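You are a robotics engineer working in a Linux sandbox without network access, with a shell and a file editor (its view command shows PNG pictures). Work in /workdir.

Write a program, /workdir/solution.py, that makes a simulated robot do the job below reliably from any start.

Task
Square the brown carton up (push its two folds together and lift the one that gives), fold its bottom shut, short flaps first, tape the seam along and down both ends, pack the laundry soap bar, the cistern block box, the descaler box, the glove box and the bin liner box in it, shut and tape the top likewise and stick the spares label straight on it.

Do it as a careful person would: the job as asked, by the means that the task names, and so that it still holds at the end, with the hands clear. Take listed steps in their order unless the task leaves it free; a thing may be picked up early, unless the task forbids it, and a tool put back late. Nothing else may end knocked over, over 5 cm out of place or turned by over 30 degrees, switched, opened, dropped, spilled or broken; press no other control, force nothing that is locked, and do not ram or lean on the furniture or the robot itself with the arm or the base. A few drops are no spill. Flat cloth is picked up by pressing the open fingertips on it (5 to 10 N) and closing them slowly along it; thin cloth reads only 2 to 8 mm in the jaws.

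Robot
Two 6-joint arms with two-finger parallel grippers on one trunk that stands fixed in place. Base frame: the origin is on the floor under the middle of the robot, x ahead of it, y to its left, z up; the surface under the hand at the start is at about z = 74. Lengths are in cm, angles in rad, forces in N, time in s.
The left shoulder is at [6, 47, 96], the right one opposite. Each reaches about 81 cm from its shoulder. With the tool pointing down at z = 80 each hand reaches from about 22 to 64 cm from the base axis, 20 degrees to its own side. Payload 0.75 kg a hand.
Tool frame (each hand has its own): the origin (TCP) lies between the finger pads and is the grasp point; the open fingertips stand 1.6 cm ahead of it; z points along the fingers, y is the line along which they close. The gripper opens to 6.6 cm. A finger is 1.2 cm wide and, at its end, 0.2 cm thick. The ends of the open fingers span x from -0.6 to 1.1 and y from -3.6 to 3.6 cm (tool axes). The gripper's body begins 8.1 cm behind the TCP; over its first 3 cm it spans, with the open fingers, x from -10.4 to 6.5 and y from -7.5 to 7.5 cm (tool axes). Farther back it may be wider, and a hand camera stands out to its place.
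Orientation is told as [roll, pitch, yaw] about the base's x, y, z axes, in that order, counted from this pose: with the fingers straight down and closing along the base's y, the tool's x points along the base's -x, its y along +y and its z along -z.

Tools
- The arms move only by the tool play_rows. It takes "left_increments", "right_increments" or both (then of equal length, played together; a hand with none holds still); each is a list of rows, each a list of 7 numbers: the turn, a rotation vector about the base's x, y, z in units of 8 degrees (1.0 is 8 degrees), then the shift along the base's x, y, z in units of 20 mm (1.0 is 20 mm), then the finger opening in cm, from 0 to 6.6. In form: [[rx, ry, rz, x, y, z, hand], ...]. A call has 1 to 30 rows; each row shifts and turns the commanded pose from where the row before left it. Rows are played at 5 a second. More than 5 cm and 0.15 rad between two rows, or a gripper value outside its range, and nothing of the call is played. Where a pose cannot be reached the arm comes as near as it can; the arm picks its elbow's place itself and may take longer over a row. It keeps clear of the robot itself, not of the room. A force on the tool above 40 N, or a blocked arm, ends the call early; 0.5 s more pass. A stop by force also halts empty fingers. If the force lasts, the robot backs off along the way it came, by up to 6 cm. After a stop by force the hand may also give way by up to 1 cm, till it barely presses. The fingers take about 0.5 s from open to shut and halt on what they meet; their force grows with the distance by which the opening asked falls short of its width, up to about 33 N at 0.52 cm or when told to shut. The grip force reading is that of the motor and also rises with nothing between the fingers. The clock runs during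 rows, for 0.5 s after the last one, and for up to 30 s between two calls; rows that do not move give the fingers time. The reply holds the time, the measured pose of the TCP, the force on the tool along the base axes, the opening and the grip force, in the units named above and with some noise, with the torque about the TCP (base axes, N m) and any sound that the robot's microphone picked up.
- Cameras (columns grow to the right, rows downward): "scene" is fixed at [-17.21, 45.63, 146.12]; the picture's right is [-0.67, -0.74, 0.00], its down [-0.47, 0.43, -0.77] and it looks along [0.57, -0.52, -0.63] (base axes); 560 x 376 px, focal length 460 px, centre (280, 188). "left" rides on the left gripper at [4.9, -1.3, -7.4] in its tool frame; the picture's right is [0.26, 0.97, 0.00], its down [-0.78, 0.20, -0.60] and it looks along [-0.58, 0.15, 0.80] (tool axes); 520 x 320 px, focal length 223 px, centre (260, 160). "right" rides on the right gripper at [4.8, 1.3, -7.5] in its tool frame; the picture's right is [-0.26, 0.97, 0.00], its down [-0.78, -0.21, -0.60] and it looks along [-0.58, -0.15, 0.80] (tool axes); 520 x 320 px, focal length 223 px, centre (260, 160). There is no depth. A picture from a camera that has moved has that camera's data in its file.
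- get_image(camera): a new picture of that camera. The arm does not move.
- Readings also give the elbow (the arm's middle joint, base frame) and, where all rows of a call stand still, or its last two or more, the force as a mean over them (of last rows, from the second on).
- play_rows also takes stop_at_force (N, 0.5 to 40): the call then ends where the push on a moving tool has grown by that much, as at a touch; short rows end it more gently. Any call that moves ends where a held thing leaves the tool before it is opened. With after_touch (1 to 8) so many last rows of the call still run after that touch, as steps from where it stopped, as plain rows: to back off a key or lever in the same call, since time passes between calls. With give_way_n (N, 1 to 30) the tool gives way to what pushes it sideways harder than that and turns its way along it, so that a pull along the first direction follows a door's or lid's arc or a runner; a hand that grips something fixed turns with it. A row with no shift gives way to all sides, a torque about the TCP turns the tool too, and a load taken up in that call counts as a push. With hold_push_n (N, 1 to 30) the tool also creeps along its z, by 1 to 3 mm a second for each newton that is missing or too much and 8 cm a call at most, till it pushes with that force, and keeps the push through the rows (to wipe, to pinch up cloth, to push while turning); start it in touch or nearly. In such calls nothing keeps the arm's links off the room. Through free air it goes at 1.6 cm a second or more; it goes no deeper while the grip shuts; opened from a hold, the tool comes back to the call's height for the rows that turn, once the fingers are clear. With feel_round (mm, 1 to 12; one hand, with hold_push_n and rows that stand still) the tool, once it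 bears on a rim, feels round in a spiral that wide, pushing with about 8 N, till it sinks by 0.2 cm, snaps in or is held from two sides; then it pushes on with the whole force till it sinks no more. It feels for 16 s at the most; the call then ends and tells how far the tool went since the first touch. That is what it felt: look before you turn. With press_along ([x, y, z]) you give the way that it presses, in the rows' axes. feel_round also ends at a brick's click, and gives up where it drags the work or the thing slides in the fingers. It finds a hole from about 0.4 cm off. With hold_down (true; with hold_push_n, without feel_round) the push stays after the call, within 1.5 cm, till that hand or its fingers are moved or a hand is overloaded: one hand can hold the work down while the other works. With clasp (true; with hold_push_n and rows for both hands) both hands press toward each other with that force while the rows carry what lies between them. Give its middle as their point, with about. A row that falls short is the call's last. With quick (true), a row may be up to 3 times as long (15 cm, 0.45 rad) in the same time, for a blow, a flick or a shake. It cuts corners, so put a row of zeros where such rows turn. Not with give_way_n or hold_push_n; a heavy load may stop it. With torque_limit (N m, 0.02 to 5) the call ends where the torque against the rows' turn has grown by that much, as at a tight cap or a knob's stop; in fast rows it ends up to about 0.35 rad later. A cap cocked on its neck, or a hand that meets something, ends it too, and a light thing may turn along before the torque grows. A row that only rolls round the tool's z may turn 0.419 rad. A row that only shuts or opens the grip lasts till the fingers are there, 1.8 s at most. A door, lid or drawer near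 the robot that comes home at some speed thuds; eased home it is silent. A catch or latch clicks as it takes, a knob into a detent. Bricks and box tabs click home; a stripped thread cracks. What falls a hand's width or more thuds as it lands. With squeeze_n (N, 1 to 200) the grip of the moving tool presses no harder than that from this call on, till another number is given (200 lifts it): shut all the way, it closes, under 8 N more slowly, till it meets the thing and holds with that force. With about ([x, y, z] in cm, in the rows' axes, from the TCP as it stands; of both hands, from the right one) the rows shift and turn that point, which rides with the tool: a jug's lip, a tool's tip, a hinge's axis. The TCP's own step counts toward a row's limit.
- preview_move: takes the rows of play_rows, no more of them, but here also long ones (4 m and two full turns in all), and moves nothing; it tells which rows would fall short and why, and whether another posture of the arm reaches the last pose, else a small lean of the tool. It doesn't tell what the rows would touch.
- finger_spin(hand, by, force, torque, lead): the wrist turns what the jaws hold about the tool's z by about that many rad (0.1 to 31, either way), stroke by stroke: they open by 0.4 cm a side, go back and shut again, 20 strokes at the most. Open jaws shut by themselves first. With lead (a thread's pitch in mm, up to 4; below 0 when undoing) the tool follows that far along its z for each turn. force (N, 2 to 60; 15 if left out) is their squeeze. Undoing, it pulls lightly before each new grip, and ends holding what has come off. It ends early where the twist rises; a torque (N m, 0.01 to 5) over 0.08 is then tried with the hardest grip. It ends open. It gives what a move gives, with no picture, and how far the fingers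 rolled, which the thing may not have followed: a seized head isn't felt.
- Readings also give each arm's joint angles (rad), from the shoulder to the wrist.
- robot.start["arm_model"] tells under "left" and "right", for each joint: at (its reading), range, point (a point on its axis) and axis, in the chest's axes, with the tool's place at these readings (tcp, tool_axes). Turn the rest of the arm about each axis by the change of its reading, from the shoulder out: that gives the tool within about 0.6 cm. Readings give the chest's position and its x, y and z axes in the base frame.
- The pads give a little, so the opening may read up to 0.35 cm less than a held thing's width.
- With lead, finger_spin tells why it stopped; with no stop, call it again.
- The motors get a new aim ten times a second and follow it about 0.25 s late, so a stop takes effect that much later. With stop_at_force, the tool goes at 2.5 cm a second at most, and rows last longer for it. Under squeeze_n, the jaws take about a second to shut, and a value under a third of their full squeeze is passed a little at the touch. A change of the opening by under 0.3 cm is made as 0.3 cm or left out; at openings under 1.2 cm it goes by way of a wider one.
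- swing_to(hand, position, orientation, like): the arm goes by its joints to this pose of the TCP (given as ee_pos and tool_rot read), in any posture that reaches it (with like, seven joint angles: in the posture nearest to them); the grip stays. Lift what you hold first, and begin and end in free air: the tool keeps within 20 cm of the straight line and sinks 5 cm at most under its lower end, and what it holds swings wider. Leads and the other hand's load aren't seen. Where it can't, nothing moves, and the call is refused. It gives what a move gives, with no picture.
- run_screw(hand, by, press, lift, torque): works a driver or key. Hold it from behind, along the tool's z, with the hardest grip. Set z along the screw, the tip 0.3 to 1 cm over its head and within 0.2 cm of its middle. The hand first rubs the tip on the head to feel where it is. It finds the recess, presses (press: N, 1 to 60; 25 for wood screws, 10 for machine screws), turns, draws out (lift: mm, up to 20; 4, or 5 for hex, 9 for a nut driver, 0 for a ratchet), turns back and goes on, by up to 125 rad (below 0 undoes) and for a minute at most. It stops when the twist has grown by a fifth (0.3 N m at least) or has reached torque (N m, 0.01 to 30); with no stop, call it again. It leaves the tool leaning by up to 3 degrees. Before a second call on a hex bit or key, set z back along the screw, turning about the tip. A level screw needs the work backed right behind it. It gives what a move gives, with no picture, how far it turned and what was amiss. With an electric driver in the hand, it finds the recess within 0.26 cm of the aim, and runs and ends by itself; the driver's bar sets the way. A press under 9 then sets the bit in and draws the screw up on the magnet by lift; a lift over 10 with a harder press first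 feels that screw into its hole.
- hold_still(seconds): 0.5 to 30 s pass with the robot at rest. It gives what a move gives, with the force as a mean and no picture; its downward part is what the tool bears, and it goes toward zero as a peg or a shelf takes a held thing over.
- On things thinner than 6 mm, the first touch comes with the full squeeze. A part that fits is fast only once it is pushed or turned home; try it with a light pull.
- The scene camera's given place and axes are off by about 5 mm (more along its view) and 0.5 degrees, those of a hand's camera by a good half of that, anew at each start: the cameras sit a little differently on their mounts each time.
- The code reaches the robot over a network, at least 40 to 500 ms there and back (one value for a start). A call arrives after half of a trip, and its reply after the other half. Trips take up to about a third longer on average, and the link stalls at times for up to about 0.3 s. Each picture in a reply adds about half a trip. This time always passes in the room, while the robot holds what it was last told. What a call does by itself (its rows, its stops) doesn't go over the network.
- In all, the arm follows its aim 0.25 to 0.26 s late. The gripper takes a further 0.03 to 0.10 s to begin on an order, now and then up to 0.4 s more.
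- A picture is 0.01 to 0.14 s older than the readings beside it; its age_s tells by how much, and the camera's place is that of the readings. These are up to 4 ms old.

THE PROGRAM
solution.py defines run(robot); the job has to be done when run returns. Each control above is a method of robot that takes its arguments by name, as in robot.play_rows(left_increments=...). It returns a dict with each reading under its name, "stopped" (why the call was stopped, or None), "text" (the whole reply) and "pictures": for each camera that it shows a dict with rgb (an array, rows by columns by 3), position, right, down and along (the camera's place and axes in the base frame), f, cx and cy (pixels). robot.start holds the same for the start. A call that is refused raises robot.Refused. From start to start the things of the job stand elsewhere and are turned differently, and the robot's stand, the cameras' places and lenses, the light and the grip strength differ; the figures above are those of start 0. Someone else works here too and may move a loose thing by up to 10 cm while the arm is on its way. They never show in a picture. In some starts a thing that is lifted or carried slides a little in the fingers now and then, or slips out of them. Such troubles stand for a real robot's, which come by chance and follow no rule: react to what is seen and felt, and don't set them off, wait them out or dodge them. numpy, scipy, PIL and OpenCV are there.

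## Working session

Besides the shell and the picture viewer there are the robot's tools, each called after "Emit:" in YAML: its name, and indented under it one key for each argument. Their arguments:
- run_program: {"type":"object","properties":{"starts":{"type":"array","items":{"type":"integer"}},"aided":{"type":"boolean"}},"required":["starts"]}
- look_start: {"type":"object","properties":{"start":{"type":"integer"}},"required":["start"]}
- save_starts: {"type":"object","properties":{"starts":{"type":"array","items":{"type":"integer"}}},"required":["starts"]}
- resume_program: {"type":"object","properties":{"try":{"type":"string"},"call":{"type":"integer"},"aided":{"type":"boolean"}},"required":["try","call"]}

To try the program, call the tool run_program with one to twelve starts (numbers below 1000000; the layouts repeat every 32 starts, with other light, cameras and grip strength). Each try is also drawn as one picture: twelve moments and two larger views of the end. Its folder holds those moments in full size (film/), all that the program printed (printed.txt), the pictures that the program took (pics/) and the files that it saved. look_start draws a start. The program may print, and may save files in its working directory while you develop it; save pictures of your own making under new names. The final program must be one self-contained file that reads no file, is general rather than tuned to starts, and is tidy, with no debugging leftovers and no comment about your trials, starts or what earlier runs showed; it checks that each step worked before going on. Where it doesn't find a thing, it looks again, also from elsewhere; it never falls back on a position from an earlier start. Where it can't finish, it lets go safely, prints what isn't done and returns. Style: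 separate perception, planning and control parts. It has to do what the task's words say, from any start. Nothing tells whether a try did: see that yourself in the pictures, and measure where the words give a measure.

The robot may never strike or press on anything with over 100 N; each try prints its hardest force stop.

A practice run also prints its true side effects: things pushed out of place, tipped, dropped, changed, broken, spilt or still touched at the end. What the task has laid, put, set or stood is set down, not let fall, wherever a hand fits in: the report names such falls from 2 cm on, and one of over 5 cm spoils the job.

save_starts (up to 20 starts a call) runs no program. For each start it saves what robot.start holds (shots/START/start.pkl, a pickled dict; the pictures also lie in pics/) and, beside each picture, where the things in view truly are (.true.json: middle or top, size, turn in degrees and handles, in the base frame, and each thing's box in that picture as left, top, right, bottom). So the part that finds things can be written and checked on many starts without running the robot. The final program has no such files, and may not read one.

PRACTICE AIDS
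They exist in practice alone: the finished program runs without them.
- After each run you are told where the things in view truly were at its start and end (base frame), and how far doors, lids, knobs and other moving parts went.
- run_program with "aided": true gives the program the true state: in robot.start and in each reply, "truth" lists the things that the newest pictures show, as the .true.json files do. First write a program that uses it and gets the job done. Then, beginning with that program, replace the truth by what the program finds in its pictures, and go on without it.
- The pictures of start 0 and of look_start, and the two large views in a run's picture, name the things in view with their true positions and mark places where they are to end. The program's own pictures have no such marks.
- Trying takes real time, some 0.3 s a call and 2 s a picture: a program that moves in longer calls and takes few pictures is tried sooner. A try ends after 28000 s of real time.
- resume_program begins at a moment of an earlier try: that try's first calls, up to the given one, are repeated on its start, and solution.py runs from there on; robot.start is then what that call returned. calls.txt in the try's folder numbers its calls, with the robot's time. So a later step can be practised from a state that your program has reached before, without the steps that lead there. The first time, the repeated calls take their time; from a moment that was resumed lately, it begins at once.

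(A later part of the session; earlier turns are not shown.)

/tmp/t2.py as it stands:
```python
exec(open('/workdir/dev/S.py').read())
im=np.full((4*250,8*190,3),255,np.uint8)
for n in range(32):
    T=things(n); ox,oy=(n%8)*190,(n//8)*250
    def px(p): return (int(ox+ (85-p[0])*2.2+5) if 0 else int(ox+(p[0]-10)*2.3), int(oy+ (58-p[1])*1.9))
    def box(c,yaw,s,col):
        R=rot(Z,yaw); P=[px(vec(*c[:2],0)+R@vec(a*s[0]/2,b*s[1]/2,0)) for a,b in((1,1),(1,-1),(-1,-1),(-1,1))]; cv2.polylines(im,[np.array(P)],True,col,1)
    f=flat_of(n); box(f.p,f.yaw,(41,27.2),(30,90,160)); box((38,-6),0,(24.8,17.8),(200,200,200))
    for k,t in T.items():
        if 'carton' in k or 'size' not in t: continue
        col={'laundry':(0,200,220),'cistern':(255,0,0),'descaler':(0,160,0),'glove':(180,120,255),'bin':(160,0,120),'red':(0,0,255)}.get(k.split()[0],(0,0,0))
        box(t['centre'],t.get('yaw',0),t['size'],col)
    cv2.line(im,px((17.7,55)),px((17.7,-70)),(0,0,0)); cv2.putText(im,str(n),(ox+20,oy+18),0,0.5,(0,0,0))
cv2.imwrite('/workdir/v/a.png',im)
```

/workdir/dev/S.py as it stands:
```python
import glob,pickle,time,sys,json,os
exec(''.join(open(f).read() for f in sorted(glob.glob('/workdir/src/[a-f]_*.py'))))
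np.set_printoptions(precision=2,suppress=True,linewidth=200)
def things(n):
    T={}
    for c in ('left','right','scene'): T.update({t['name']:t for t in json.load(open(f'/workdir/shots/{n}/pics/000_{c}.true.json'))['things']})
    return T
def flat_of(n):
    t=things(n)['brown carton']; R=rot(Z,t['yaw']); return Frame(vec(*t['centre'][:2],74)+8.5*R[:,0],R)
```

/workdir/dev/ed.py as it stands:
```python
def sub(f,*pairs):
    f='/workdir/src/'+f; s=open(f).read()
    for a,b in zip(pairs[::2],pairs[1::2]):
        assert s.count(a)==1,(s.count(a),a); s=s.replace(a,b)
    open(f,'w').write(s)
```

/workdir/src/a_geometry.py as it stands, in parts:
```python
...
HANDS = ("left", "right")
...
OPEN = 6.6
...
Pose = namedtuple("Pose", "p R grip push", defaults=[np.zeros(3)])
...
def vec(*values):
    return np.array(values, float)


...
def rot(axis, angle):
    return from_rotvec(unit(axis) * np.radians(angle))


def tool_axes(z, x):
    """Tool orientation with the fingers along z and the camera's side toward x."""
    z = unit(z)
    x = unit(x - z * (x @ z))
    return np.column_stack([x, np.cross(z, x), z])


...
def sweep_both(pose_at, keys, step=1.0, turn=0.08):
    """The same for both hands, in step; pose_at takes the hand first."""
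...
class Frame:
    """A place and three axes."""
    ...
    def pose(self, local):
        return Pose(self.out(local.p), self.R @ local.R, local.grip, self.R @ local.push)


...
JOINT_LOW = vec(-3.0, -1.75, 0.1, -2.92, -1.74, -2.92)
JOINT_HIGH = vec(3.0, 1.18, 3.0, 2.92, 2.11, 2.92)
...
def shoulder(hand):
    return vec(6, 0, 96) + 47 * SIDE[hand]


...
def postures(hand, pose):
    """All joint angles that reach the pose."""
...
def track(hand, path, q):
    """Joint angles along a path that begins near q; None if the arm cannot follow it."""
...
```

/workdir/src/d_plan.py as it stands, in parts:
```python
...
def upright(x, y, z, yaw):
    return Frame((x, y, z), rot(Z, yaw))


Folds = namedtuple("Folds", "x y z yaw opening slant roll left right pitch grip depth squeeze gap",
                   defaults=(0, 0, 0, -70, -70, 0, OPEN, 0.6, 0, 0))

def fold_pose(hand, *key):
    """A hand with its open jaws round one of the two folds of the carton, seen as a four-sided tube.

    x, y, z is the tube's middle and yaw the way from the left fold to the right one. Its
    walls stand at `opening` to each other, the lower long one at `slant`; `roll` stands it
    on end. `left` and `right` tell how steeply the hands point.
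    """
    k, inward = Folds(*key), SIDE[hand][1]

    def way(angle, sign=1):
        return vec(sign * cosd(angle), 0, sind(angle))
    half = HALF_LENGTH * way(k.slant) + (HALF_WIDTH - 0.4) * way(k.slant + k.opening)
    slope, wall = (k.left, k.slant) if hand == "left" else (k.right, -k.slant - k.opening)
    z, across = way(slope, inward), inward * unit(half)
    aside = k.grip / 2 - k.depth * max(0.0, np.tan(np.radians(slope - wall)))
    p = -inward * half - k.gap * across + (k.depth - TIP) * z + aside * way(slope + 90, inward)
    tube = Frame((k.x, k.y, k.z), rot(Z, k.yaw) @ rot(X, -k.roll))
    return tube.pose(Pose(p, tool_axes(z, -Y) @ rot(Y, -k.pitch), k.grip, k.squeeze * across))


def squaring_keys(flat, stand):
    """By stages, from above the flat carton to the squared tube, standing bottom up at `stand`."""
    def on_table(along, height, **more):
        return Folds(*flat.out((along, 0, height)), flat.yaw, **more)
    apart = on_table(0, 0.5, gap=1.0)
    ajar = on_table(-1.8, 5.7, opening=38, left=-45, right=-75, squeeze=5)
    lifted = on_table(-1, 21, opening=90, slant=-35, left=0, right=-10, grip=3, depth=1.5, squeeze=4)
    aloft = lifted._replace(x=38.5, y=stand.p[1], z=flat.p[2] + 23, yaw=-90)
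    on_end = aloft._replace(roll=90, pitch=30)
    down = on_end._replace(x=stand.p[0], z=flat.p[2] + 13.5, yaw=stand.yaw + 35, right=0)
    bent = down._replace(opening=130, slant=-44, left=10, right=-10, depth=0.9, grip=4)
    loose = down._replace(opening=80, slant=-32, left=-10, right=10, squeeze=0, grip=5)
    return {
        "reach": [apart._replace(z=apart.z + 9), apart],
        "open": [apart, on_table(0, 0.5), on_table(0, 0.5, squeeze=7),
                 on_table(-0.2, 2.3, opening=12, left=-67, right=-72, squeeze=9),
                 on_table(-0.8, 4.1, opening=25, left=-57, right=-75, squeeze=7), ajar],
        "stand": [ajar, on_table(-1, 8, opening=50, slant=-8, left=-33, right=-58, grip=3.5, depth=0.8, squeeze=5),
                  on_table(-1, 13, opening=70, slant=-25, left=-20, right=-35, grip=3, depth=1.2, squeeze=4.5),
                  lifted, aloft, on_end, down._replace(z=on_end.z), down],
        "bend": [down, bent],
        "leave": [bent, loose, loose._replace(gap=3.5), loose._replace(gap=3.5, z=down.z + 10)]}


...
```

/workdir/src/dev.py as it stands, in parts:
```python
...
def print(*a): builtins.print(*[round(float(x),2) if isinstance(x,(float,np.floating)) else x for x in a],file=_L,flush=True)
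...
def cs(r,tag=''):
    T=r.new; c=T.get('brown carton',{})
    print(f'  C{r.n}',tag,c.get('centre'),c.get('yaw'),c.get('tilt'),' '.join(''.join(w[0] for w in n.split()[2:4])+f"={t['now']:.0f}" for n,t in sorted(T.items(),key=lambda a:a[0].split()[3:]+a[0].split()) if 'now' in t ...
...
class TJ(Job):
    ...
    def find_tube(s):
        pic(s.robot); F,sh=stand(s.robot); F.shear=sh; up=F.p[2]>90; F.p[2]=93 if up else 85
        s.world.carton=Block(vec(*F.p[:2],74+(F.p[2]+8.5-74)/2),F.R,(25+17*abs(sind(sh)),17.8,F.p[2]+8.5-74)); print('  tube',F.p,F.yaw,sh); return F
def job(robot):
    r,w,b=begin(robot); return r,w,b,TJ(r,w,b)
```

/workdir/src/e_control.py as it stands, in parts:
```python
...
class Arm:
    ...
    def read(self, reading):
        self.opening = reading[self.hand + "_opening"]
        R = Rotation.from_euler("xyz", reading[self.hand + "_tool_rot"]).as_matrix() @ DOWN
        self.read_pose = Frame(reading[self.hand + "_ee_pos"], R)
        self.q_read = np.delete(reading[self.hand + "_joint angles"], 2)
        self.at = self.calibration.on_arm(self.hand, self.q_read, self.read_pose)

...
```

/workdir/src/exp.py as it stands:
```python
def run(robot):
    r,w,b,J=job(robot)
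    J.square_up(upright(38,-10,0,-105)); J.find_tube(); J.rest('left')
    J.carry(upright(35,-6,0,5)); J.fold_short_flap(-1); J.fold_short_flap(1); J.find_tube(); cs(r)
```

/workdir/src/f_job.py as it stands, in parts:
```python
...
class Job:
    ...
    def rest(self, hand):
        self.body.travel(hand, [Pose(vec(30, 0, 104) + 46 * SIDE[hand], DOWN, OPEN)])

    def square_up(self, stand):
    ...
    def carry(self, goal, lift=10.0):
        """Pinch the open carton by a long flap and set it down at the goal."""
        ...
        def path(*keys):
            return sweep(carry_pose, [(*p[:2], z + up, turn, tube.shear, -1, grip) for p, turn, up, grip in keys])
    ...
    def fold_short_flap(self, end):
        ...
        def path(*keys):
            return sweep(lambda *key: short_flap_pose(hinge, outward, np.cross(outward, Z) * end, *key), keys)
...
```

View /workdir/v/a.png

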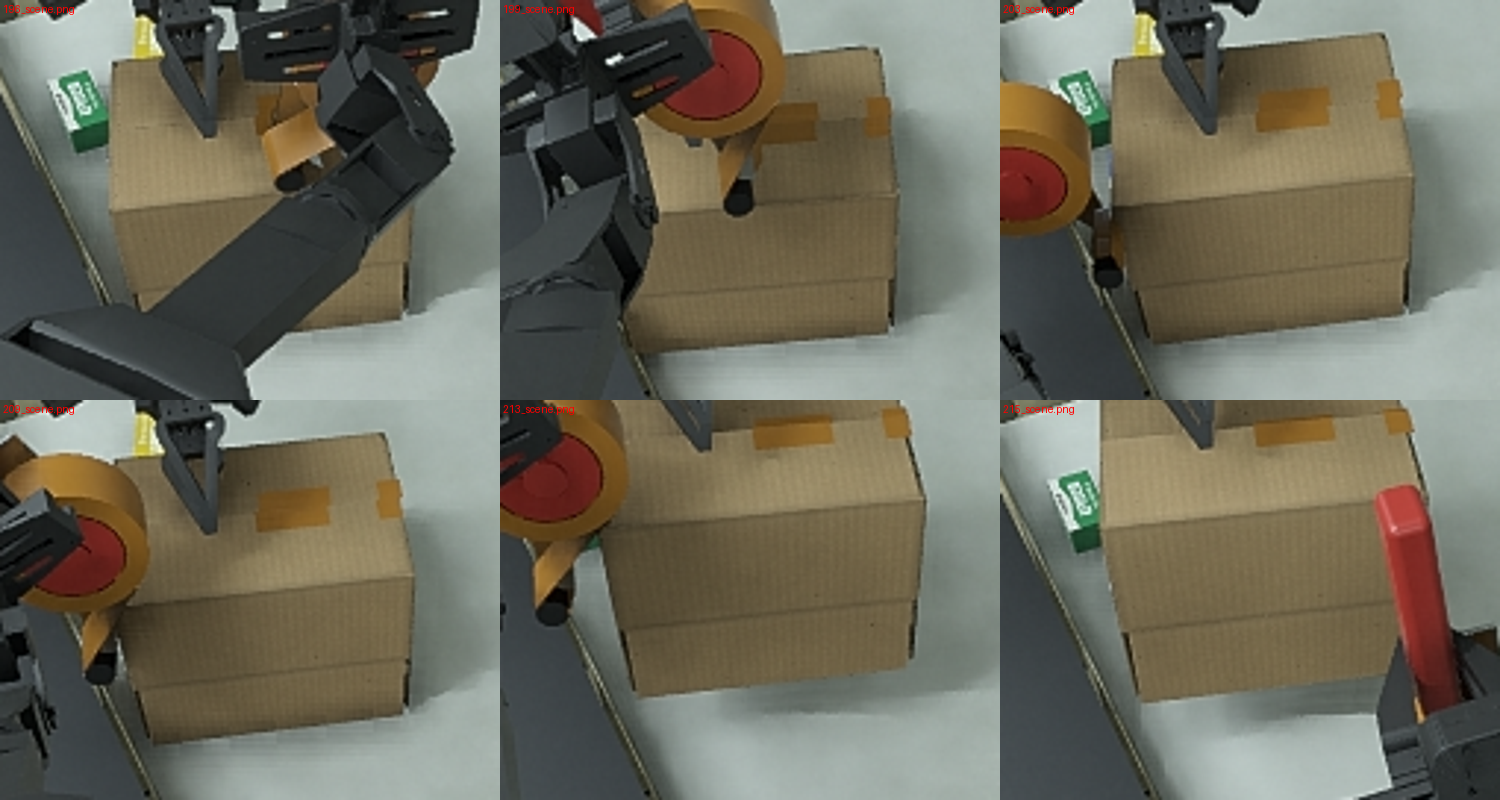

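```bash
cd /workdir; rm v/a.png; PYTHONPATH=dev python3 - <<'E'
from ed import sub
sub('../dev/S.py',"t=things(n)['brown carton']; R=rot(Z,t['yaw']); return Frame(vec(*t['centre'][:2],74)+8.5*R[:,0],R)","t=things(n)['brown carton inside']; R=rot(Z,t['yaw']); return Frame(vec(*t['top'][:2],74)+R@vec(8.5,4.8,0),R)")
E
python3 /tmp/t2.py; sed -i '2i rm -f /workdir/v/a.png' dev/b
```

```text
(no output)
```

View /workdir/v/a.png

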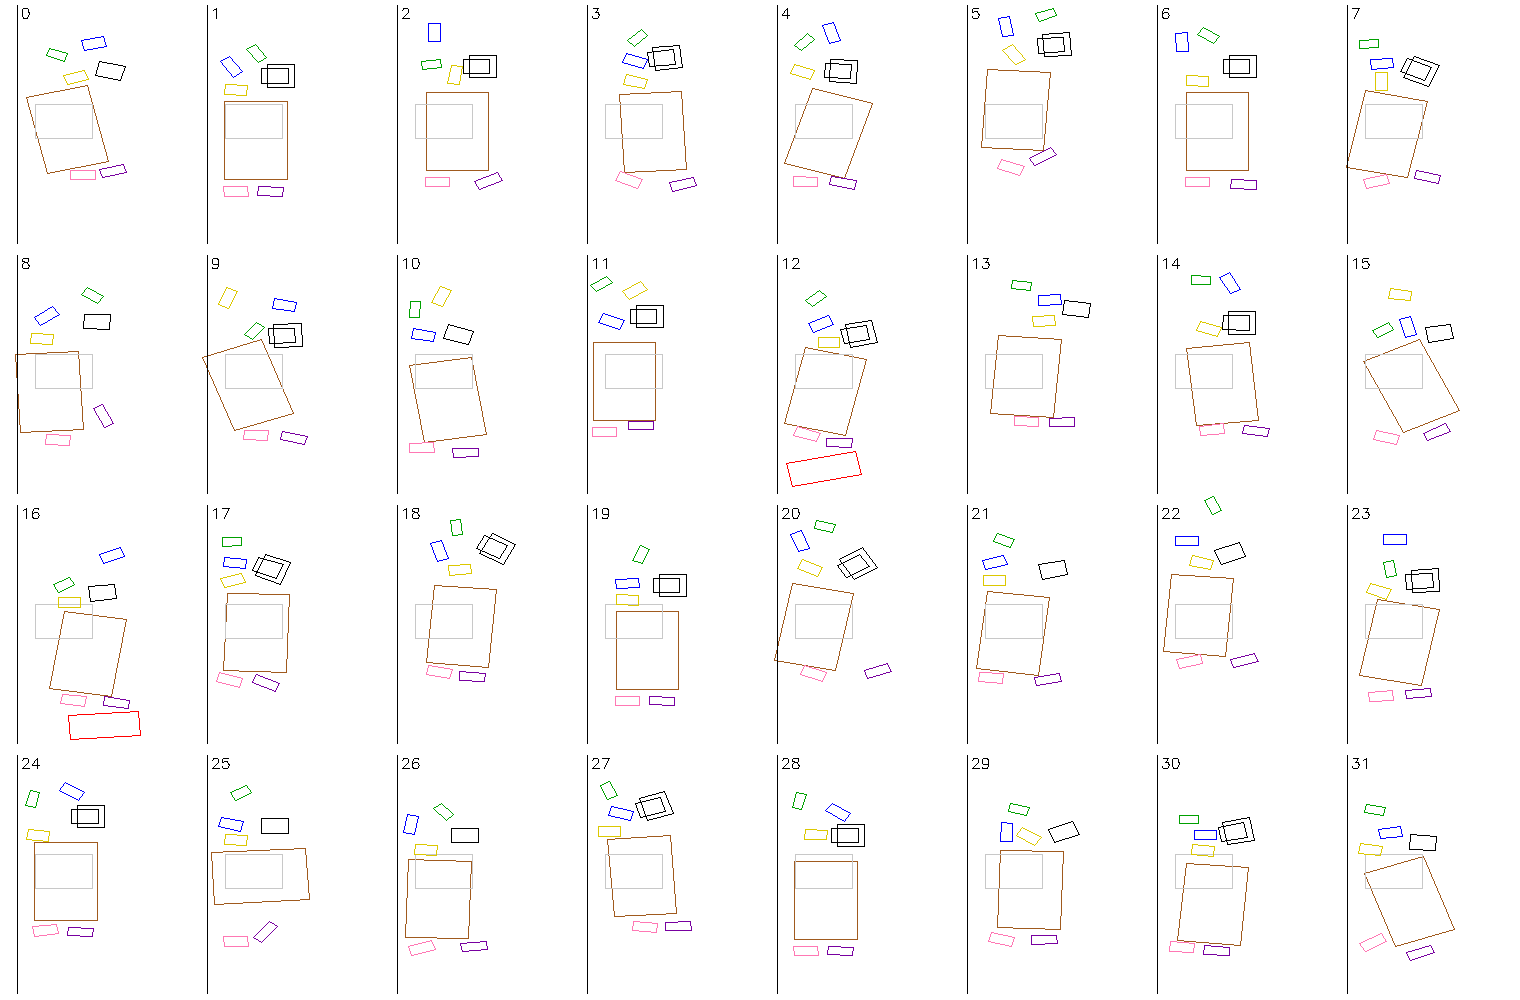

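```bash
cd /workdir; cat >> src/a_geometry.py <<'E'


def ease(hand, path):
    """How far (rad) the best way of following a path stays from the joints' ends and from a straight wrist."""
    runs = [np.array(run) for q in postures(hand, path[0]) if (run := track(hand, path, q))]
    return max((min((run - JOINT_LOW).min(), (JOINT_HIGH - run).min(), np.abs(run[:, 4]).min()) for run in runs),
               default=-1.0)
E
cat > /tmp/t1.py <<'E'
exec(open('/workdir/dev/S.py').read())
def tot(flat,stand):
    st=squaring_keys(flat,stand); keys=sum(st.values(),[]); P=sweep_both(fold_pose,keys,3,0.2)
    return [round(ease(h,P[h]),2) for h in HANDS]
flat=flat_of(10)
for y in (-6,-10,-14,-18,-22):
    print(y,[(yaw,*tot(flat,upright(38.5,y,0,yaw))) for yaw in (-135,-125,-115,-105)])
for n in range(32):
    f=flat_of(n); print(n,f.p[:2],round(f.yaw),tot(f,upright(38.5,f.p[1]*.5-5,0,-125)),end='; ')
E
python3 /tmp/t1.py | sed 's/np.float64//g'
```

```text
-6 [(-135, (0.3), (0.44)), (-125, (0.3), (0.44)), (-115, (0.3), (0.44)), (-105, (0.04), (0.44))]
-10 [(-135, (0.3), (0.44)), (-125, (0.3), (0.44)), (-115, (0.3), (0.44)), (-105, -1.0, (0.44))]
-14 [(-135, (0.3), (0.44)), (-125, (0.3), (0.44)), (-115, (0.3), (0.44)), (-105, -1.0, (0.44))]
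-18 [(-135, (0.27), (0.44)), (-125, (0.3), (0.44)), (-115, (0.25), (0.44)), (-105, -1.0, (0.44))]
-22 [(-135, (0.15), (0.44)), (-125, (0.3), (0.44)), (-115, (0.18), (0.44)), (-105, -1.0, (0.43))]
0 [ 39.29 -10.2 ] -77 [(0.3), (0.57)]; 1 [ 38.6 -16. ] -90 [(0.37), (0.58)]; 2 [ 43.6 -11. ] -90 [(0.38), (0.64)]; 3 [ 46.04 -11.54] -87 [(0.34), (0.57)]; 4 [ 39.81 -12.33] -107 [(0.24), (0.35)]; 5 [38.5   0.09] -94 [(0.57), (0.49)]; 6 [ 43.6 -11. ] -90 [(0.38), (0.64)]; 7 [ 34.63 -12.71] -102 [(0.41), (0.34)]; 8 [ 31.44 -16.84] -87 [(0.35), (0.5)]; 9 [ 35.22 -13.25] -70 [-1.0, (0.46)]; 10 [ 39.67 -20.94] -81 [(0.3), (0.44)]; 11 [ 33.6 -11. ] -90 [(0.44), (0.46)]; 12 [ 38.46 -16.36] -103 [(0.23), (0.41)]; 13 [43.04 -8.59] -95 [(0.39), (0.56)]; 14 [ 46.06 -12.65] -84 [(0.34), (0.54)]; 15 [ 45.44 -13.58] -65 [-1.0, (0.28)]; 16 [ 48.21 -23.25] -99 [-1.0, (0.59)]; 17 [ 39.   -11.96] -92 [(0.43), (0.54)]; 18 [45.34 -8.39] -95 [(0.33), (0.61)]; 19 [ 43.6 -21. ] -90 [(0.11), (0.54)]; 20 [33.39 -8.76] -101 [(0.51), (0.3)]; 21 [ 37.33 -12.22] -97 [(0.42), (0.44)]; 22 [35.34 -2.69] -95 [(0.56), (0.41)]; 23 [ 40.19 -17.06] -101 [(0.19), (0.47)]; 24 [ 38.6 -11. ] -90 [(0.47), (0.55)]; 25 [40.56 -8.44] -177 [-1.0, -1.0]; 26 [ 35.4  -20.46] -92 [(0.31), (0.53)]; 27 [41.48 -8.34] -86 [(0.5), (0.63)]; 28 [ 38.6 -21. ] -90 [(0.25), (0.55)]; 29 [ 45.   -15.66] -92 [(0.22), (0.65)]; 30 [ 41.84 -23.29] -95 [-1.0, (0.56)]; 31 [ 44.61 -21.77] -71 [-1.0, (0.26)]; 
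```

```bash
cd /workdir; PYTHONPATH=dev python3 - <<'E'
from ed import sub
sub('d_plan.py','''left right pitch grip depth squeeze gap",
                   defaults=(0, 0, 0, -70, -70, 0, OPEN, 0.6, 0, 0))''','''left right pitch skew grip depth squeeze gap",
                   defaults=(0, 0, 0, -70, -70, 0, 0, OPEN, 0.6, 0, 0))''',
'''    return tube.pose(Pose(p, tool_axes(z, -Y) @ rot(Y, -k.pitch), k.grip, k.squeeze * across))''',
'''    R = tool_axes(z, -Y) @ rot(Y, -k.pitch - k.skew * (hand == "left"))
    return tube.pose(Pose(p, R, k.grip, k.squeeze * across))''',
'def squaring_keys(flat, stand):','def squaring_keys(flat, stand, skew):',
'flat.yaw, **more)','flat.yaw, skew=skew, **more)',
'z=flat.p[2] + 23, yaw=-90)','z=flat.p[2] + 23, yaw=-90, skew=0)')
E
cat > /tmp/t1.py <<'E'
exec(open('/workdir/dev/S.py').read())
def tot(flat,stand,skew):
    st=squaring_keys(flat,stand,skew); keys=sum(st.values(),[]); P=sweep_both(fold_pose,keys,3,0.2)
    return round(float(ease('left',P['left'])),2)
for n in (9,15,16,19,23,30,31,4,0,10):
    f=flat_of(n); print(n,f.p[:2],round(f.yaw),[tot(f,upright(38.5,f.p[1]*.5-5,0,-122),s) for s in (-24,-12,0,12,24)], np.linalg.norm((lambda P:P.p-20*P.R[:,2]-shoulder('left'))(fold_pose('left',*squaring_keys(f,f,0)['open'][1]))).round(1))
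E
python3 /tmp/t1.py
```

```text
9 [ 35.22 -13.25] -70 [0.47, 0.38, -1.0, -1.0, -1.0] 42.6
15 [ 45.44 -13.58] -65 [0.32, 0.4, -1.0, -1.0, -1.0] 48.1
16 [ 48.21 -23.25] -99 [-1.0, -1.0, -1.0, -1.0, -1.0] 65.1
19 [ 43.6 -21. ] -90 [-1.0, -1.0, 0.11, 0.22, -1.0] 57.4
23 [ 40.19 -17.06] -101 [-1.0, -1.0, 0.19, 0.3, 0.2] 55.7
30 [ 41.84 -23.29] -95 [-1.0, -1.0, -1.0, 0.14, -1.0] 59.5
31 [ 44.61 -21.77] -71 [0.05, 0.16, -1.0, -1.0, -1.0] 54.9
4 [ 39.81 -12.33] -107 [-1.0, 0.06, 0.24, 0.36, 0.29] 54.4
0 [ 39.29 -10.2 ] -77 [0.4, 0.5, 0.3, -1.0, -1.0] 43.3
10 [ 39.67 -20.94] -81 [0.09, 0.22, 0.3, -1.0, -1.0] 52.9
```

```bash
cd /workdir; PYTHONPATH=dev python3 - <<'E'
from ed import sub
sub('f_job.py','squaring_keys(flat, stand)','squaring_keys(flat, stand, 0)')
E
dev/b <<'E'
def run(robot):
    r,w,b,J=job(robot)
    J.square_up(upright(38.5,-14,0,-122)); J.find_tube(); J.rest('left')
    J.carry(upright(35,-6,0,5)); J.fold_short_flap(-1); J.fold_short_flap(1); J.find_tube(); cs(r)
E
dev/dry 039_start10 0 500
```

```text
1.4  1.8] r[-0.1  1.9  1.1] [38.3, -12.6, 74.2] -81.0 0 bw=178
  C8 stand l[-1.7 -1.1  0.3] r[-0.6  1.1  0.2] [38.3, -12.6, 74.2] -81.0 0 bw=178
  C9 bend l[-1.5 -1.5  1. ] r[-0.5  1.2  0.5] [38.3, -12.6, 74.2] -81.0 0 bw=178
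  C11 leave l[0.1 0.1 1.4] r[ 0.3 -0.   1. ] [38.3, -12.6, 74.2] -81.0 0 bw=178
  tube [ 39.36 -21.24  85.  ] -81.0 88.0
  tube [ 39.36 -21.24  85.  ] -81.0 88.0
EXC Failure('the right arm finds no way to where it has to go') [('run', 926), ('carry', 832), ('travel', 787)]
```

Emit:
run_program:
  starts: [10]
  aided: true

```text
start 10: the program ran to its end; ended at 41 s after 13 calls; force stops 2, the hardest at 44 N; side effects: sp carton back is still touched; sp carton right is still touched; picture: runs/046_start10/film.png
truly, at the start (base frame, cm): brown carton middle [38.3, -12.6, 74.2], turned -81.0 degrees; laundry soap bar middle [36.8, 33.6, 75.7], turned 66.0 degrees; brown carton inside top [33.6, -13.3, 82.8], turned -81.0 degrees; cistern block box middle [28.8, 13.2, 75.5], turned -10.0 degrees; descaler box middle [25.2, 26.7, 75.8], turned -92.0 degrees; glove box middle [28.2, -46.0, 75.9], turned 1.0 degrees; bin liner box middle [47.2, -48.7, 76.0], turned 1.0 degrees; spares label middle [44.1, 13.5, 81.5], turned -108.0 degrees; brown carton back bottom flap middle [31.3, -30.8, 75.2], turned to 0.0 degrees (shut 90.0, open 0.0); brown carton back wall middle [40.9, -29.3, 75.2], turned to 178.0 degrees (shut 90.0, open 0.0); brown carton front bottom flap middle [28.7, -14.0, 74.2], turned to 0.0 degrees (shut 90.0, open 0.0); brown carton left bottom flap middle [28.6, -10.5, 74.9], turned to 0.0 degrees (shut 90.0, open 0.0); brown carton left wall middle [37.7, -9.1, 74.9], turned to 2.0 degrees (shut 90.0, open 0.0); brown carton back top flap middle [50.4, -27.9, 75.2], turned to 0.0 degrees (shut 90.0, open 0.0); brown carton front top flap middle [47.8, -11.1, 74.2], turned to 0.0 degrees (shut 90.0, open 0.0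); brown carton left top flap middle [46.9, -7.7, 74.9], turned to 0.0 degrees (shut 90.0, open 0.0)
truly, at the end (base frame, cm): brown carton middle [41.1, -4.0, 85.7], turned -94.0 degrees; laundry soap bar middle [36.8, 33.6, 75.7], turned 66.0 degrees; brown carton inside top [44.3, -2.8, 95.0], turned -94.0 degrees; cistern block box middle [28.7, 13.2, 75.5], turned -10.0 degrees; descaler box middle [25.2, 26.7, 75.8], turned -92.0 degrees; glove box middle [28.2, -46.2, 75.9], turned 0.0 degrees; bin liner box middle [47.2, -48.7, 76.0], turned 1.0 degrees; spares label middle [44.0, 13.8, 81.5], turned -105.0 degrees; brown carton right wall middle [40.0, -24.2, 89.0], turned to 2.0 degrees (shut 90.0, open 0.0); brown carton back wall middle [40.8, -20.7, 88.9], turned to 178.0 degrees (shut 90.0, open 0.0); brown carton right top flap middle [46.3, -25.6, 82.3], turned to -0.0 degrees (shut 90.0, open 0.0); brown carton right bottom flap middle [33.8, -22.8, 95.7], turned to -0.0 degrees (shut 90.0, open 0.0); brown carton back top flap middle [47.3, -22.2, 82.0], turned to -1.1 degrees (shut 90.0, open 0.0); brown carton back bottom flap middle [34.3, -19.2, 95.9], turned to 0.0 degrees (shut 90.0, open 0.0); brown carton front bottom flap middle [34.6, -2.5, 92.6], turned to -1.3 degrees (shut 90.0, open 0.0); brown carton left wall middle [41.8, -0.5, 85.6], turned to 2.0 degrees (shut 90.0, open 0.0)
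truly, parts that move: brown carton back bottom flap turns from 90 (shut) to 0 (open) degrees: 0 at the start, 0 to 0 on the way, 0 at the end; brown carton back wall turns from 90 (shut) to 0 (open) degrees: 178 at the start, 178 to 178 on the way, 178 at the end; brown carton front bottom flap turns from 90 (shut) to 0 (open) degrees: 0 at the start, -3.1 to 0 on the way, -1.3 at the end; brown carton left bottom flap turns from 90 (shut) to 0 (open) degrees: 0 at the start, 0 to 3.3 on the way, 1.1 at the end; brown carton left wall turns from 90 (shut) to 0 (open) degrees: 2 at the start, 2 to 2 on the way, 2 at the end; brown carton back top flap turns from 90 (shut) to 0 (open) degrees: 0 at the start, -4.4 to 0 on the way, -1.1 at the end; brown carton front top flap turns from 90 (shut) to 0 (open) degrees: 0 at the start, -0.2 to 8.6 on the way, 2.3 at the end; brown carton left top flap turns from 90 (shut) to 0 (open) degrees: 0 at the start, -7.9 to 0.2 on the way, -1.9 at the end
```

```bash
cd /workdir; dev/l 260; ls runs/046_start10/film | head -20; grep -l "130" runs/0*/solution.py | head -40 | tr '\n' ' '
```

```text
/workdir/runs/046_start10 13 41.2 s get_image
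  C5 open l[-0.1 -0.1 -0.1] r[ 0.9 -2.3  0. ] [38.3, -12.5, 77.2] -80.0 14 bw=178
  ! 6 ['stopped in row 11 (left hand): the force on the tool passed its limit at 40 N (the readings are from after the stop); the commanded pose is now the measured one']
  C6 stand l[0. 0. 0.] r[-0.  0.  0.] [38.0, -13.9, 78.5] -80.0 21 bw=178
  ! 7 ['stopped in row 27 (right hand): the arm was blocked; the commanded pose is now the measured one']
  C7 bend l[-0. -0.  0.] r[ 0. -0.  0.] [40.3, -3.9, 84.0] -92.0 39 fb=-3 lb=3 bt=-4 ft=9 lt=-8 bw=178
  ! 9 ['stopped in row 5 (right hand): the force on the tool passed its limit at 44 N (the readings are from after the stop); the commanded pose is now the measured one']
  C9 leave l[ 0.  0. -0.] r[-0.  0.  0.] [40.1, -3.9, 83.8] -93.0 37 bt=-3 ft=7 lt=-6 bw=178
  tube [ 39.34 -12.57  85.  ] 87.0 88.0
  ! 11 ['stopped in row 11 (right hand): the held thing left the tool; the commanded pose is now the measured one']
  tube [ 40.8  -12.69  93.  ] 86.0 -88.0
EXC Failure('the right arm finds no way to where it has to go') [('run', 926), ('carry', 832), ('travel', 787)]
00_0s.png
01_0s.png
02_7s.png
03_7s.png
04_13s.png
05_22s.png
06_30s.png
07_32s.png
08_41s.png
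09_41s.png
10_41s.png
11_41s.png
runs/014_start10/solution.py runs/015_start10/solution.py runs/022_start10/solution.py runs/023_start10/solution.py runs/024_start0/solution.py runs/025_start3/solution.py runs/025_start40/solution.py runs/026_start10/solution.py runs/027_start10/solution.py runs/028_start10/solution.py runs/029_start10/solution.py runs/029_start3/solution.py runs/046_start10/solution.py 
```

View /workdir/runs/046_start10/film.png

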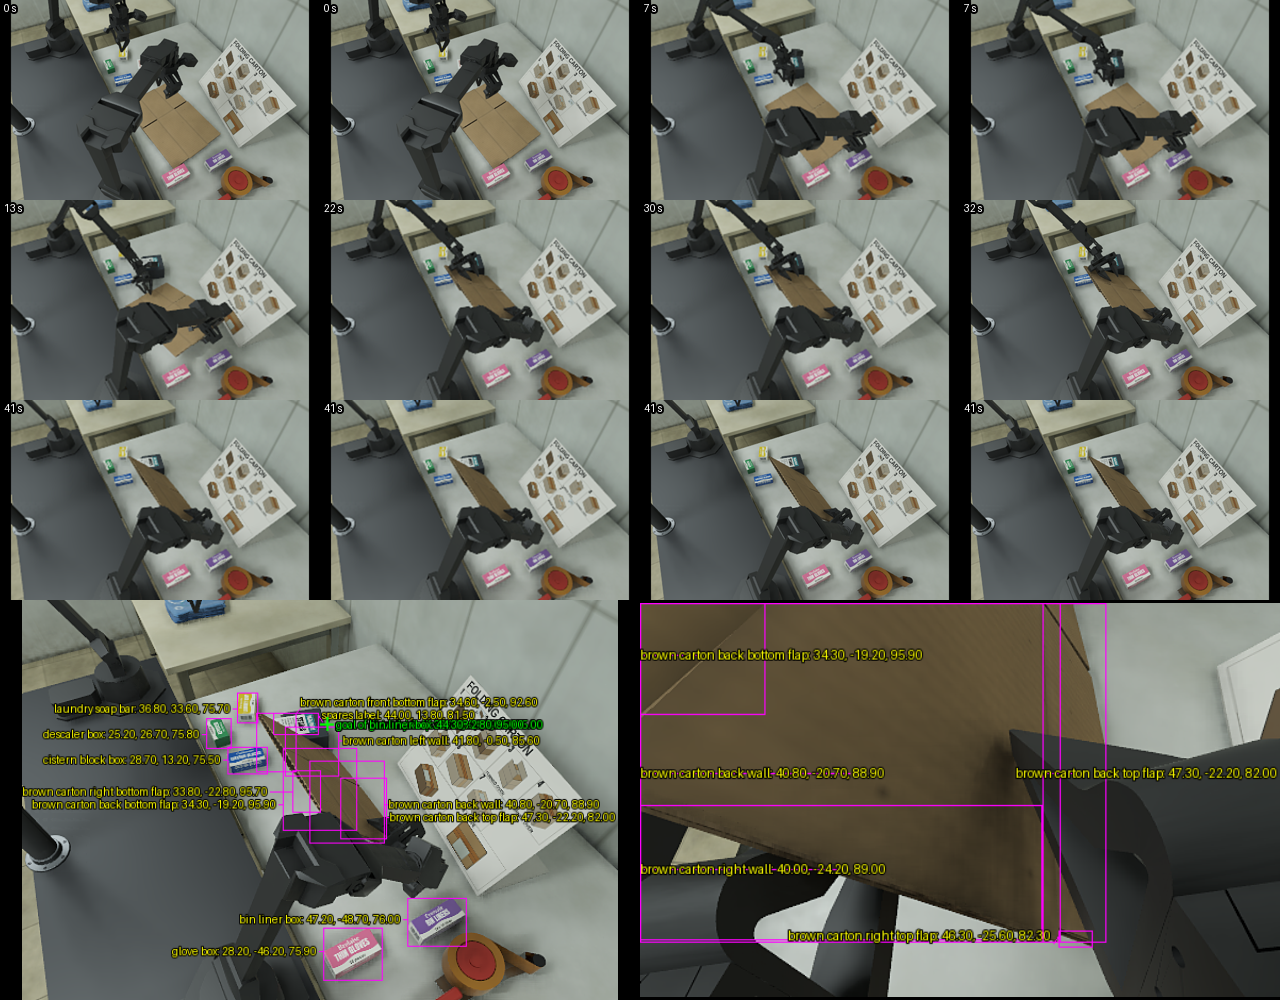

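```bash
cd /workdir; n=$(grep -n "^def run" runs/029_start10/solution.py | head -1 | cut -d: -f1); grep -n "^def \|^class " runs/029_start10/solution.py | tr '\n' ' '; echo; sed -n "/^def open_up\|^def square\|^def erect/,/^def [a-z_]*(/p" runs/029_start10/solution.py | head -90; head -30 runs/029_start10/log.txt | cut -c1-220
```

```text
6:def print(*a): builtins.print(*a,file=_L,flush=True) 9:def rpy2R(r): return Rot.from_euler('xyz',r).as_matrix()@R0 10:def R2rpy(R): return Rot.from_matrix(R@R0).as_euler('xyz') 11:def unit(v): 13:def rot(ax,deg): return Rot.from_rotvec(unit(ax)*np.radians(deg)).as_matrix() 14:def rv(R): return Rot.from_matrix(R).as_rotvec() 15:def tool(z,y): 18:def seg(a,b,ds=3.0,dr=0.12,n=None): 22:class C: 91:def Rx(a): c,s=np.cos(a),np.sin(a); return np.array([[1,0,0],[0,c,-s],[0,s,c]]) 92:def Ry(a): c,s=np.cos(a),np.sin(a); return np.array([[c,0,s],[0,1,0],[-s,0,c]]) 93:def Rz(a): c,s=np.cos(a),np.sin(a); return np.array([[c,-s,0],[s,c,0],[0,0,1]]) 94:def iks(h,p,R,m=0.03): 106:def ik(h,p,R,near=None): 110:def gunpose(roller,t,lean,off=(19.25,-3.3,-.4)): 113:def pickgun(c,dx=4.4,z=77.3): 119:def gs(c,tag=''): 124:def fr(c): 126:class Dia: 147:def stand(c): 151:def fold(c,h,H,n,lean=18,side=0,amax=90,flip=1,pics=(),pre=.8): 166:def fk(h,q): 172:def cosd(a): return np.cos(np.radians(a)) 173:def sind(a): return np.sin(np.radians(a)) 174:def flap_pose(h,H,n,r,a,lam,g,beta=14,c0=-2,dz=0): 178:def keys(fn,K,n): 182:def chk(c,h,path): 189:def jgo(c,h,p,R,g=None,like=None): 198:def arrive(c,h,p,R,g,v,k=.4): 201:def stand(c): 206:def short(c,h,H,n,lam0=0,pics=False): 214:def short(c,h,H,n,lam0=0,pics=False): 222:def run(robot): 
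```

```bash
cd /workdir; sed -n '126,146p;222,260p' runs/029_start10/solution.py; head -24 runs/029_start10/log.txt | cut -c1-240
```

```text
class Dia:
    """state: s,z of left fold, dx, yaw, roll, th, al, eL, eR, gL, gR, dep, sq"""
    K='s z dx yaw roll th al eL eR gL gR dep sq up pitch'.split()
    def __init__(d,c,o,yaw):
        d.c=c; d.o=o; d.y0=yaw
        d.cur=dict(s=-12,z=.5,dx=0,yaw=yaw,roll=0,th=0,al=0,eL=-70,eR=-70,gL=6.6,gR=6.6,dep=.6,sq=-3,up=0,pitch=0)
    def st(d,k):
        ex=rot(Z,k['yaw'])@X; ez=np.cross(Z,ex); u=lambda a: A(np.cos(np.radians(a)),np.sin(np.radians(a)))
        a=A(k['s'],k['z']); cc=a+24*u(k['al'])+17*u(k['al']+k['th']); m=(a+cc)/2; dg=unit(cc-a)
        e0=rot(Z,d.y0)@X; M=d.o+m[0]*e0+m[1]*Z+k['dx']*X; W=rot(ex,-k['roll']); out={}
        for h,f,sg,e,g,a1 in(('left',a,1,k['eL'],k['gL'],k['al']),('right',cc,-1,k['eR'],k['gR'],-k['al']-k['th'])):
            z=u(e)*[sg,1]; n=u(e+90)*[sg,1]; lam=-g/2+k['dep']*max(0,-np.tan(np.radians(a1-e)))
            t=f+sg*dg*k['sq']/2+z*(k['dep']-1.6)-lam*n-m
            zz=z[0]*ex+z[1]*Z; R=np.array([-ez,np.cross(zz,-ez),zz]).T
            out[h]=(M+W@(t[0]*ex+t[1]*Z-k['up']*ez),W@R@rot(Y,-k['pitch']),g)
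        return out
    def to(d,k=8,**n):
        new={**d.cur,**n}; P=[d.st({q:d.cur[q]+(new[q]-d.cur[q])*i/k for q in d.K}) for i in range(1,k+1)]; d.cur=new
        c=d.c; c.play({h:[p[h] for p in P] for h in('left','right')}); print(n)
        print('   ',*[f"{h[0]} e{c.p(h)-c.cmd[h][0]} F{c.F(h)}" for h in c.cmd]); c.cs()

def run(robot):
    c=C(robot); rng=np.random.default_rng(1); D=[]
    for blk in range(8):
        base={}
        for h in SIDE:
            while True:
                p=A(rng.uniform(25,48),0,rng.uniform(92,104))+SIDE[h]*rng.uniform(13,35)
                R=rot(X,-SIDE[h][1]*rng.uniform(0,50))@rot(Z,-SIDE[h][1]*rng.uniform(0,70))@R0
                if ik(h,p+A(3,0,3)-3*SIDE[h],R) is not None and ik(h,p,R)[5]>.6: break
            base[h]=(p,R,3)
        c.play({h:seg(c.cmd[h],base[h]) for h in SIDE})
        for k in range(10):
            T={h:(base[h][0]+rng.uniform(-2.5,2.5,3),Rot.from_rotvec(rng.uniform(-.08,.08,3)).as_matrix()@base[h][1],3) for h in SIDE}
            P={h:seg(c.cmd[h],T[h],n=6) for h in SIDE}; q0={h:c.q(h) for h in SIDE}
            c.play(P)
            for h in SIDE: D.append((h,q0[h],[ik(h,p,R,c.q(h)) for p,R,g in P[h]],c.q(h),c.p(h)-T[h][0],fk(h,c.q(h))[0]-c.p(h),c.F(h),c.o[h+'_moment']))
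    pickle.dump(D,open('arm.pkl','wb'))
```

```bash
cd /workdir; for d in 022_start10 023_start10 026_start10 027_start10 028_start10; do grep -c "Dia(" runs/$d/solution.py; done; f=$(grep -l "=Dia(" runs/0*/solution.py | tail -1); echo $f; sed -n '/^def run/,$p' $f | head -40; head -40 $(dirname $f)/log.txt | cut -c1-220
```

```text
0
0
0
0
0
runs/018_start10/solution.py
def run(robot):
    c=C(robot); h='right'; l='left'
    ez=rot(Z,-81)@Y; d=Dia(c,A(38.3,-12.6,74)-1*ez,-81)
    d.cur.update(th=90,al=-35,z=20,s=-8,eL=0,eR=-10,dep=1.5,sq=1.5,yaw=-90,gL=3,gR=3); c.cmd=d.st(d.cur)
    d.to(roll=45,z=22,eL=0,pitch=15); d.to(roll=90,z=21,pitch=30,s=-18,dx=1.5,k=14)
    d.to(th=128,al=-44,z=19.5,s=-13,eL=15,eR=-15,dep=.9,gL=4,gR=4,sq=1);c.img('scene')
    d.to(th=90,al=-35,s=-18,z=18,eL=-15,eR=15,dep=1.5,sq=0,yaw=-62,k=12); print(c.q(l),c.q(h))
    d.to(sq=-6,gL=6,gR=6); c.img('scene'); c.cs()
    d.to(z=35,yaw=-75); c.img('scene'); c.cs()
    O,ex,ey=stand(c)
    def P(a,el,r=6.3):
        a=np.radians(a); o={}
        for k,n in((l,-ex),(h,ex)):
            z=-n*np.cos(np.radians(el))-Z*np.sin(np.radians(el)); y=np.cross(Z,n); R=tool(z,y)
            o[k]=(O+n*(12.2-r*np.sin(a))+Z*(r*np.cos(a)+.4)-1.6*z,R,6.6)
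        return o
    def arc(a0,a1,e0,e1):
        p=[P(*s) for s in np.linspace((a0,e0),(a1,e1),int(abs(a1-a0)/7)+2)[1:]]; c.play({k:[q[k] for q in p] for k in(l,h)}); c.cs(a1); print(c.F(l),c.F(h))
    p=P(-25,40); c.play({k:seg(c.cmd[k],(p[k][0]+8*Z,*p[k][1:]),n=12) for k in p}); c.play({k:seg(c.cmd[k],p[k],n=5) for k in p}); c.img('scene','left')
    arc(-25,20,40,40); arc(20,50,40,40); c.img('scene'); arc(50,-10,40,40); arc(-10,90,40,50); c.img('scene','left'); arc(90,0,50,50); c.img('scene')
    arc(0,110,50,55); c.img('scene'); arc(110,0,55,55); c.img('scene','left')
{'roll': 45, 'z': 22, 'eL': 0, 'pitch': 15}
    l e[ 0.84  0.08 -1.41] F[ 4.3 -3.5 -5.7] r e[ 0.29 -0.4  -0.16] F[ 0.3 -1.5 -5.2]
  C  [34.4, -16.2, 89.5] -129.0 69 bb=0 fb=0 lb=0 rb=-0 bt=0 rt=-0 bw=81 lw=99 rw=99
{'roll': 90, 'z': 21, 'pitch': 30, 's': -18, 'dx': 1.5}
    l e[ 0.21 -0.17 -0.98] F[ 0.1 -0.5 -4.7] r e[ 0.43 -0.57  0.32] F[-7.  -0.9  0.6]
  C  [31.4, -5.9, 87.9] -125.0 90 bb=0 fb=0 lb=0 rb=1 lt=0 bw=82 lw=98 rw=98
{'th': 128, 'al': -44, 'z': 19.5, 's': -13, 'eL': 15, 'eR': -15, 'dep': 0.9, 'gL': 4, 'gR': 4, 'sq': 1}
    l e[0.73 0.11 0.69] F[1.3 1.9 1.7] r e[ 0.32 -0.71  0.26] F[-5.1 -3.8  1.3]
  C  [30.3, -9.1, 87.9] -132.0 90 bb=0 fb=0 lb=-0 rb=2 lt=0 bw=49 lw=131 rw=131
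{'th': 90, 'al': -35, 's': -18, 'z': 18, 'eL': -15, 'eR': 15, 'dep': 1.5, 'sq': 0, 'yaw': -62}
    l e[ 1.16 -0.11  0.7 ] F[ 7.1 -4.3  1. ] r e[0.08 0.1  0.86] F[-7.9 -2.3  8.5]
  C  [29.1, -8.4, 87.9] -110.0 90 bb=0 fb=-0 lb=-0 rb=1 lt=0 bw=78 lw=102 rw=102
[0.85 0.26 0.   2.06 1.93 0.4  0.94] [0.18 0.43 0.   1.78 1.1  1.31 1.  ]
{'sq': -6, 'gL': 6, 'gR': 6}
    l e[ 0.1  -0.67  0.5 ] F[ 4.3 -5.7 -0.3] r e[ 0.25 -0.16  0.22] F[-5.6  0.3  1.8]
  C  [28.4, -7.4, 88.6] -104.0 85 bb=0 fb=-0 lb=-2 rb=1 lt=0 bw=96 lw=84 rw=84
  C  [28.4, -7.4, 88.6] -104.0 85 bb=0 fb=-0 lb=-2 rb=1 bt=1 lt=0 bw=96 lw=84 rw=84
{'z': 35, 'yaw': -75}
    l e[ 0.21 -0.5  -0.24] F[-2.7  1.1 -4.1] r e[ 0.6  -0.   -0.79] F[ 1.   1.6 -3.1]
  C  [28.8, -5.4, 87.9] -105.0 90 bb=0 fb=-0 lb=-1 rb=1 lt=-0 rt=-0 bw=100 lw=80 rw=80
  C  [28.8, -5.4, 87.9] -105.0 90 bb=0 fb=-0 lb=-1 rb=1 lt=-0 rt=-0 bw=100 lw=80 rw=80
  C 20 [31.6, -6.8, 87.9] -91.0 90 bb=0 fb=-1 lb=10 rb=7 rt=-0 bw=106 lw=74 rw=74
[-6.7  9.2  1.9] [-4.  -5.2 -0.2]
  C 50 [32.8, -5.4, 87.9] -90.0 90 bb=-1 fb=-9 lb=38 rb=11 rt=-0 bw=105 lw=75 rw=75
[-3.4  8.6  4.1] [-4.2 -9.   1.6]
  C -10 [32.5, -5.3, 87.9] -90.0 90 bb=-1 fb=-2 lb=17 rb=1 lt=-0 bw=104 lw=76 rw=76
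[ 9.7 -8.6 -1.7] [ 6.1  3.4 -0.8]
  C 90 [36.3, -6.0, 87.9] -76.0 90 bb=-1 fb=-34 lb=54 rb=7 ft=-1 bw=119 lw=61 rw=61
[-2.2  7.7 17.5] [-7.8 -6.2  5. ]
  C 0 [34.6, -11.3, 87.9] -70.0 90 bb=-1 fb=-14 lb=26 rb=1 lt=-0 bw=110 lw=70 rw=70
[10.  -9.2  0.2] [ 5.3  3.7 -0.7]
  C 110 [36.8, -10.5, 87.7] -68.0 90 bb=-1 fb=-39 lb=59 rb=1 ft=-12 lt=-0 lw=67 rw=67
[ 6.8 -2.4 14.3] [-4.8 -3.3 19.3]
  C 0 [34.9, -11.8, 87.9] -70.0 90 bb=-1 fb=-17 lb=29 rb=1 lt=-0 bw=111 lw=69 rw=69
[10.2 -9.8  0.4] [ 5.9  5.7 -0.5]
```

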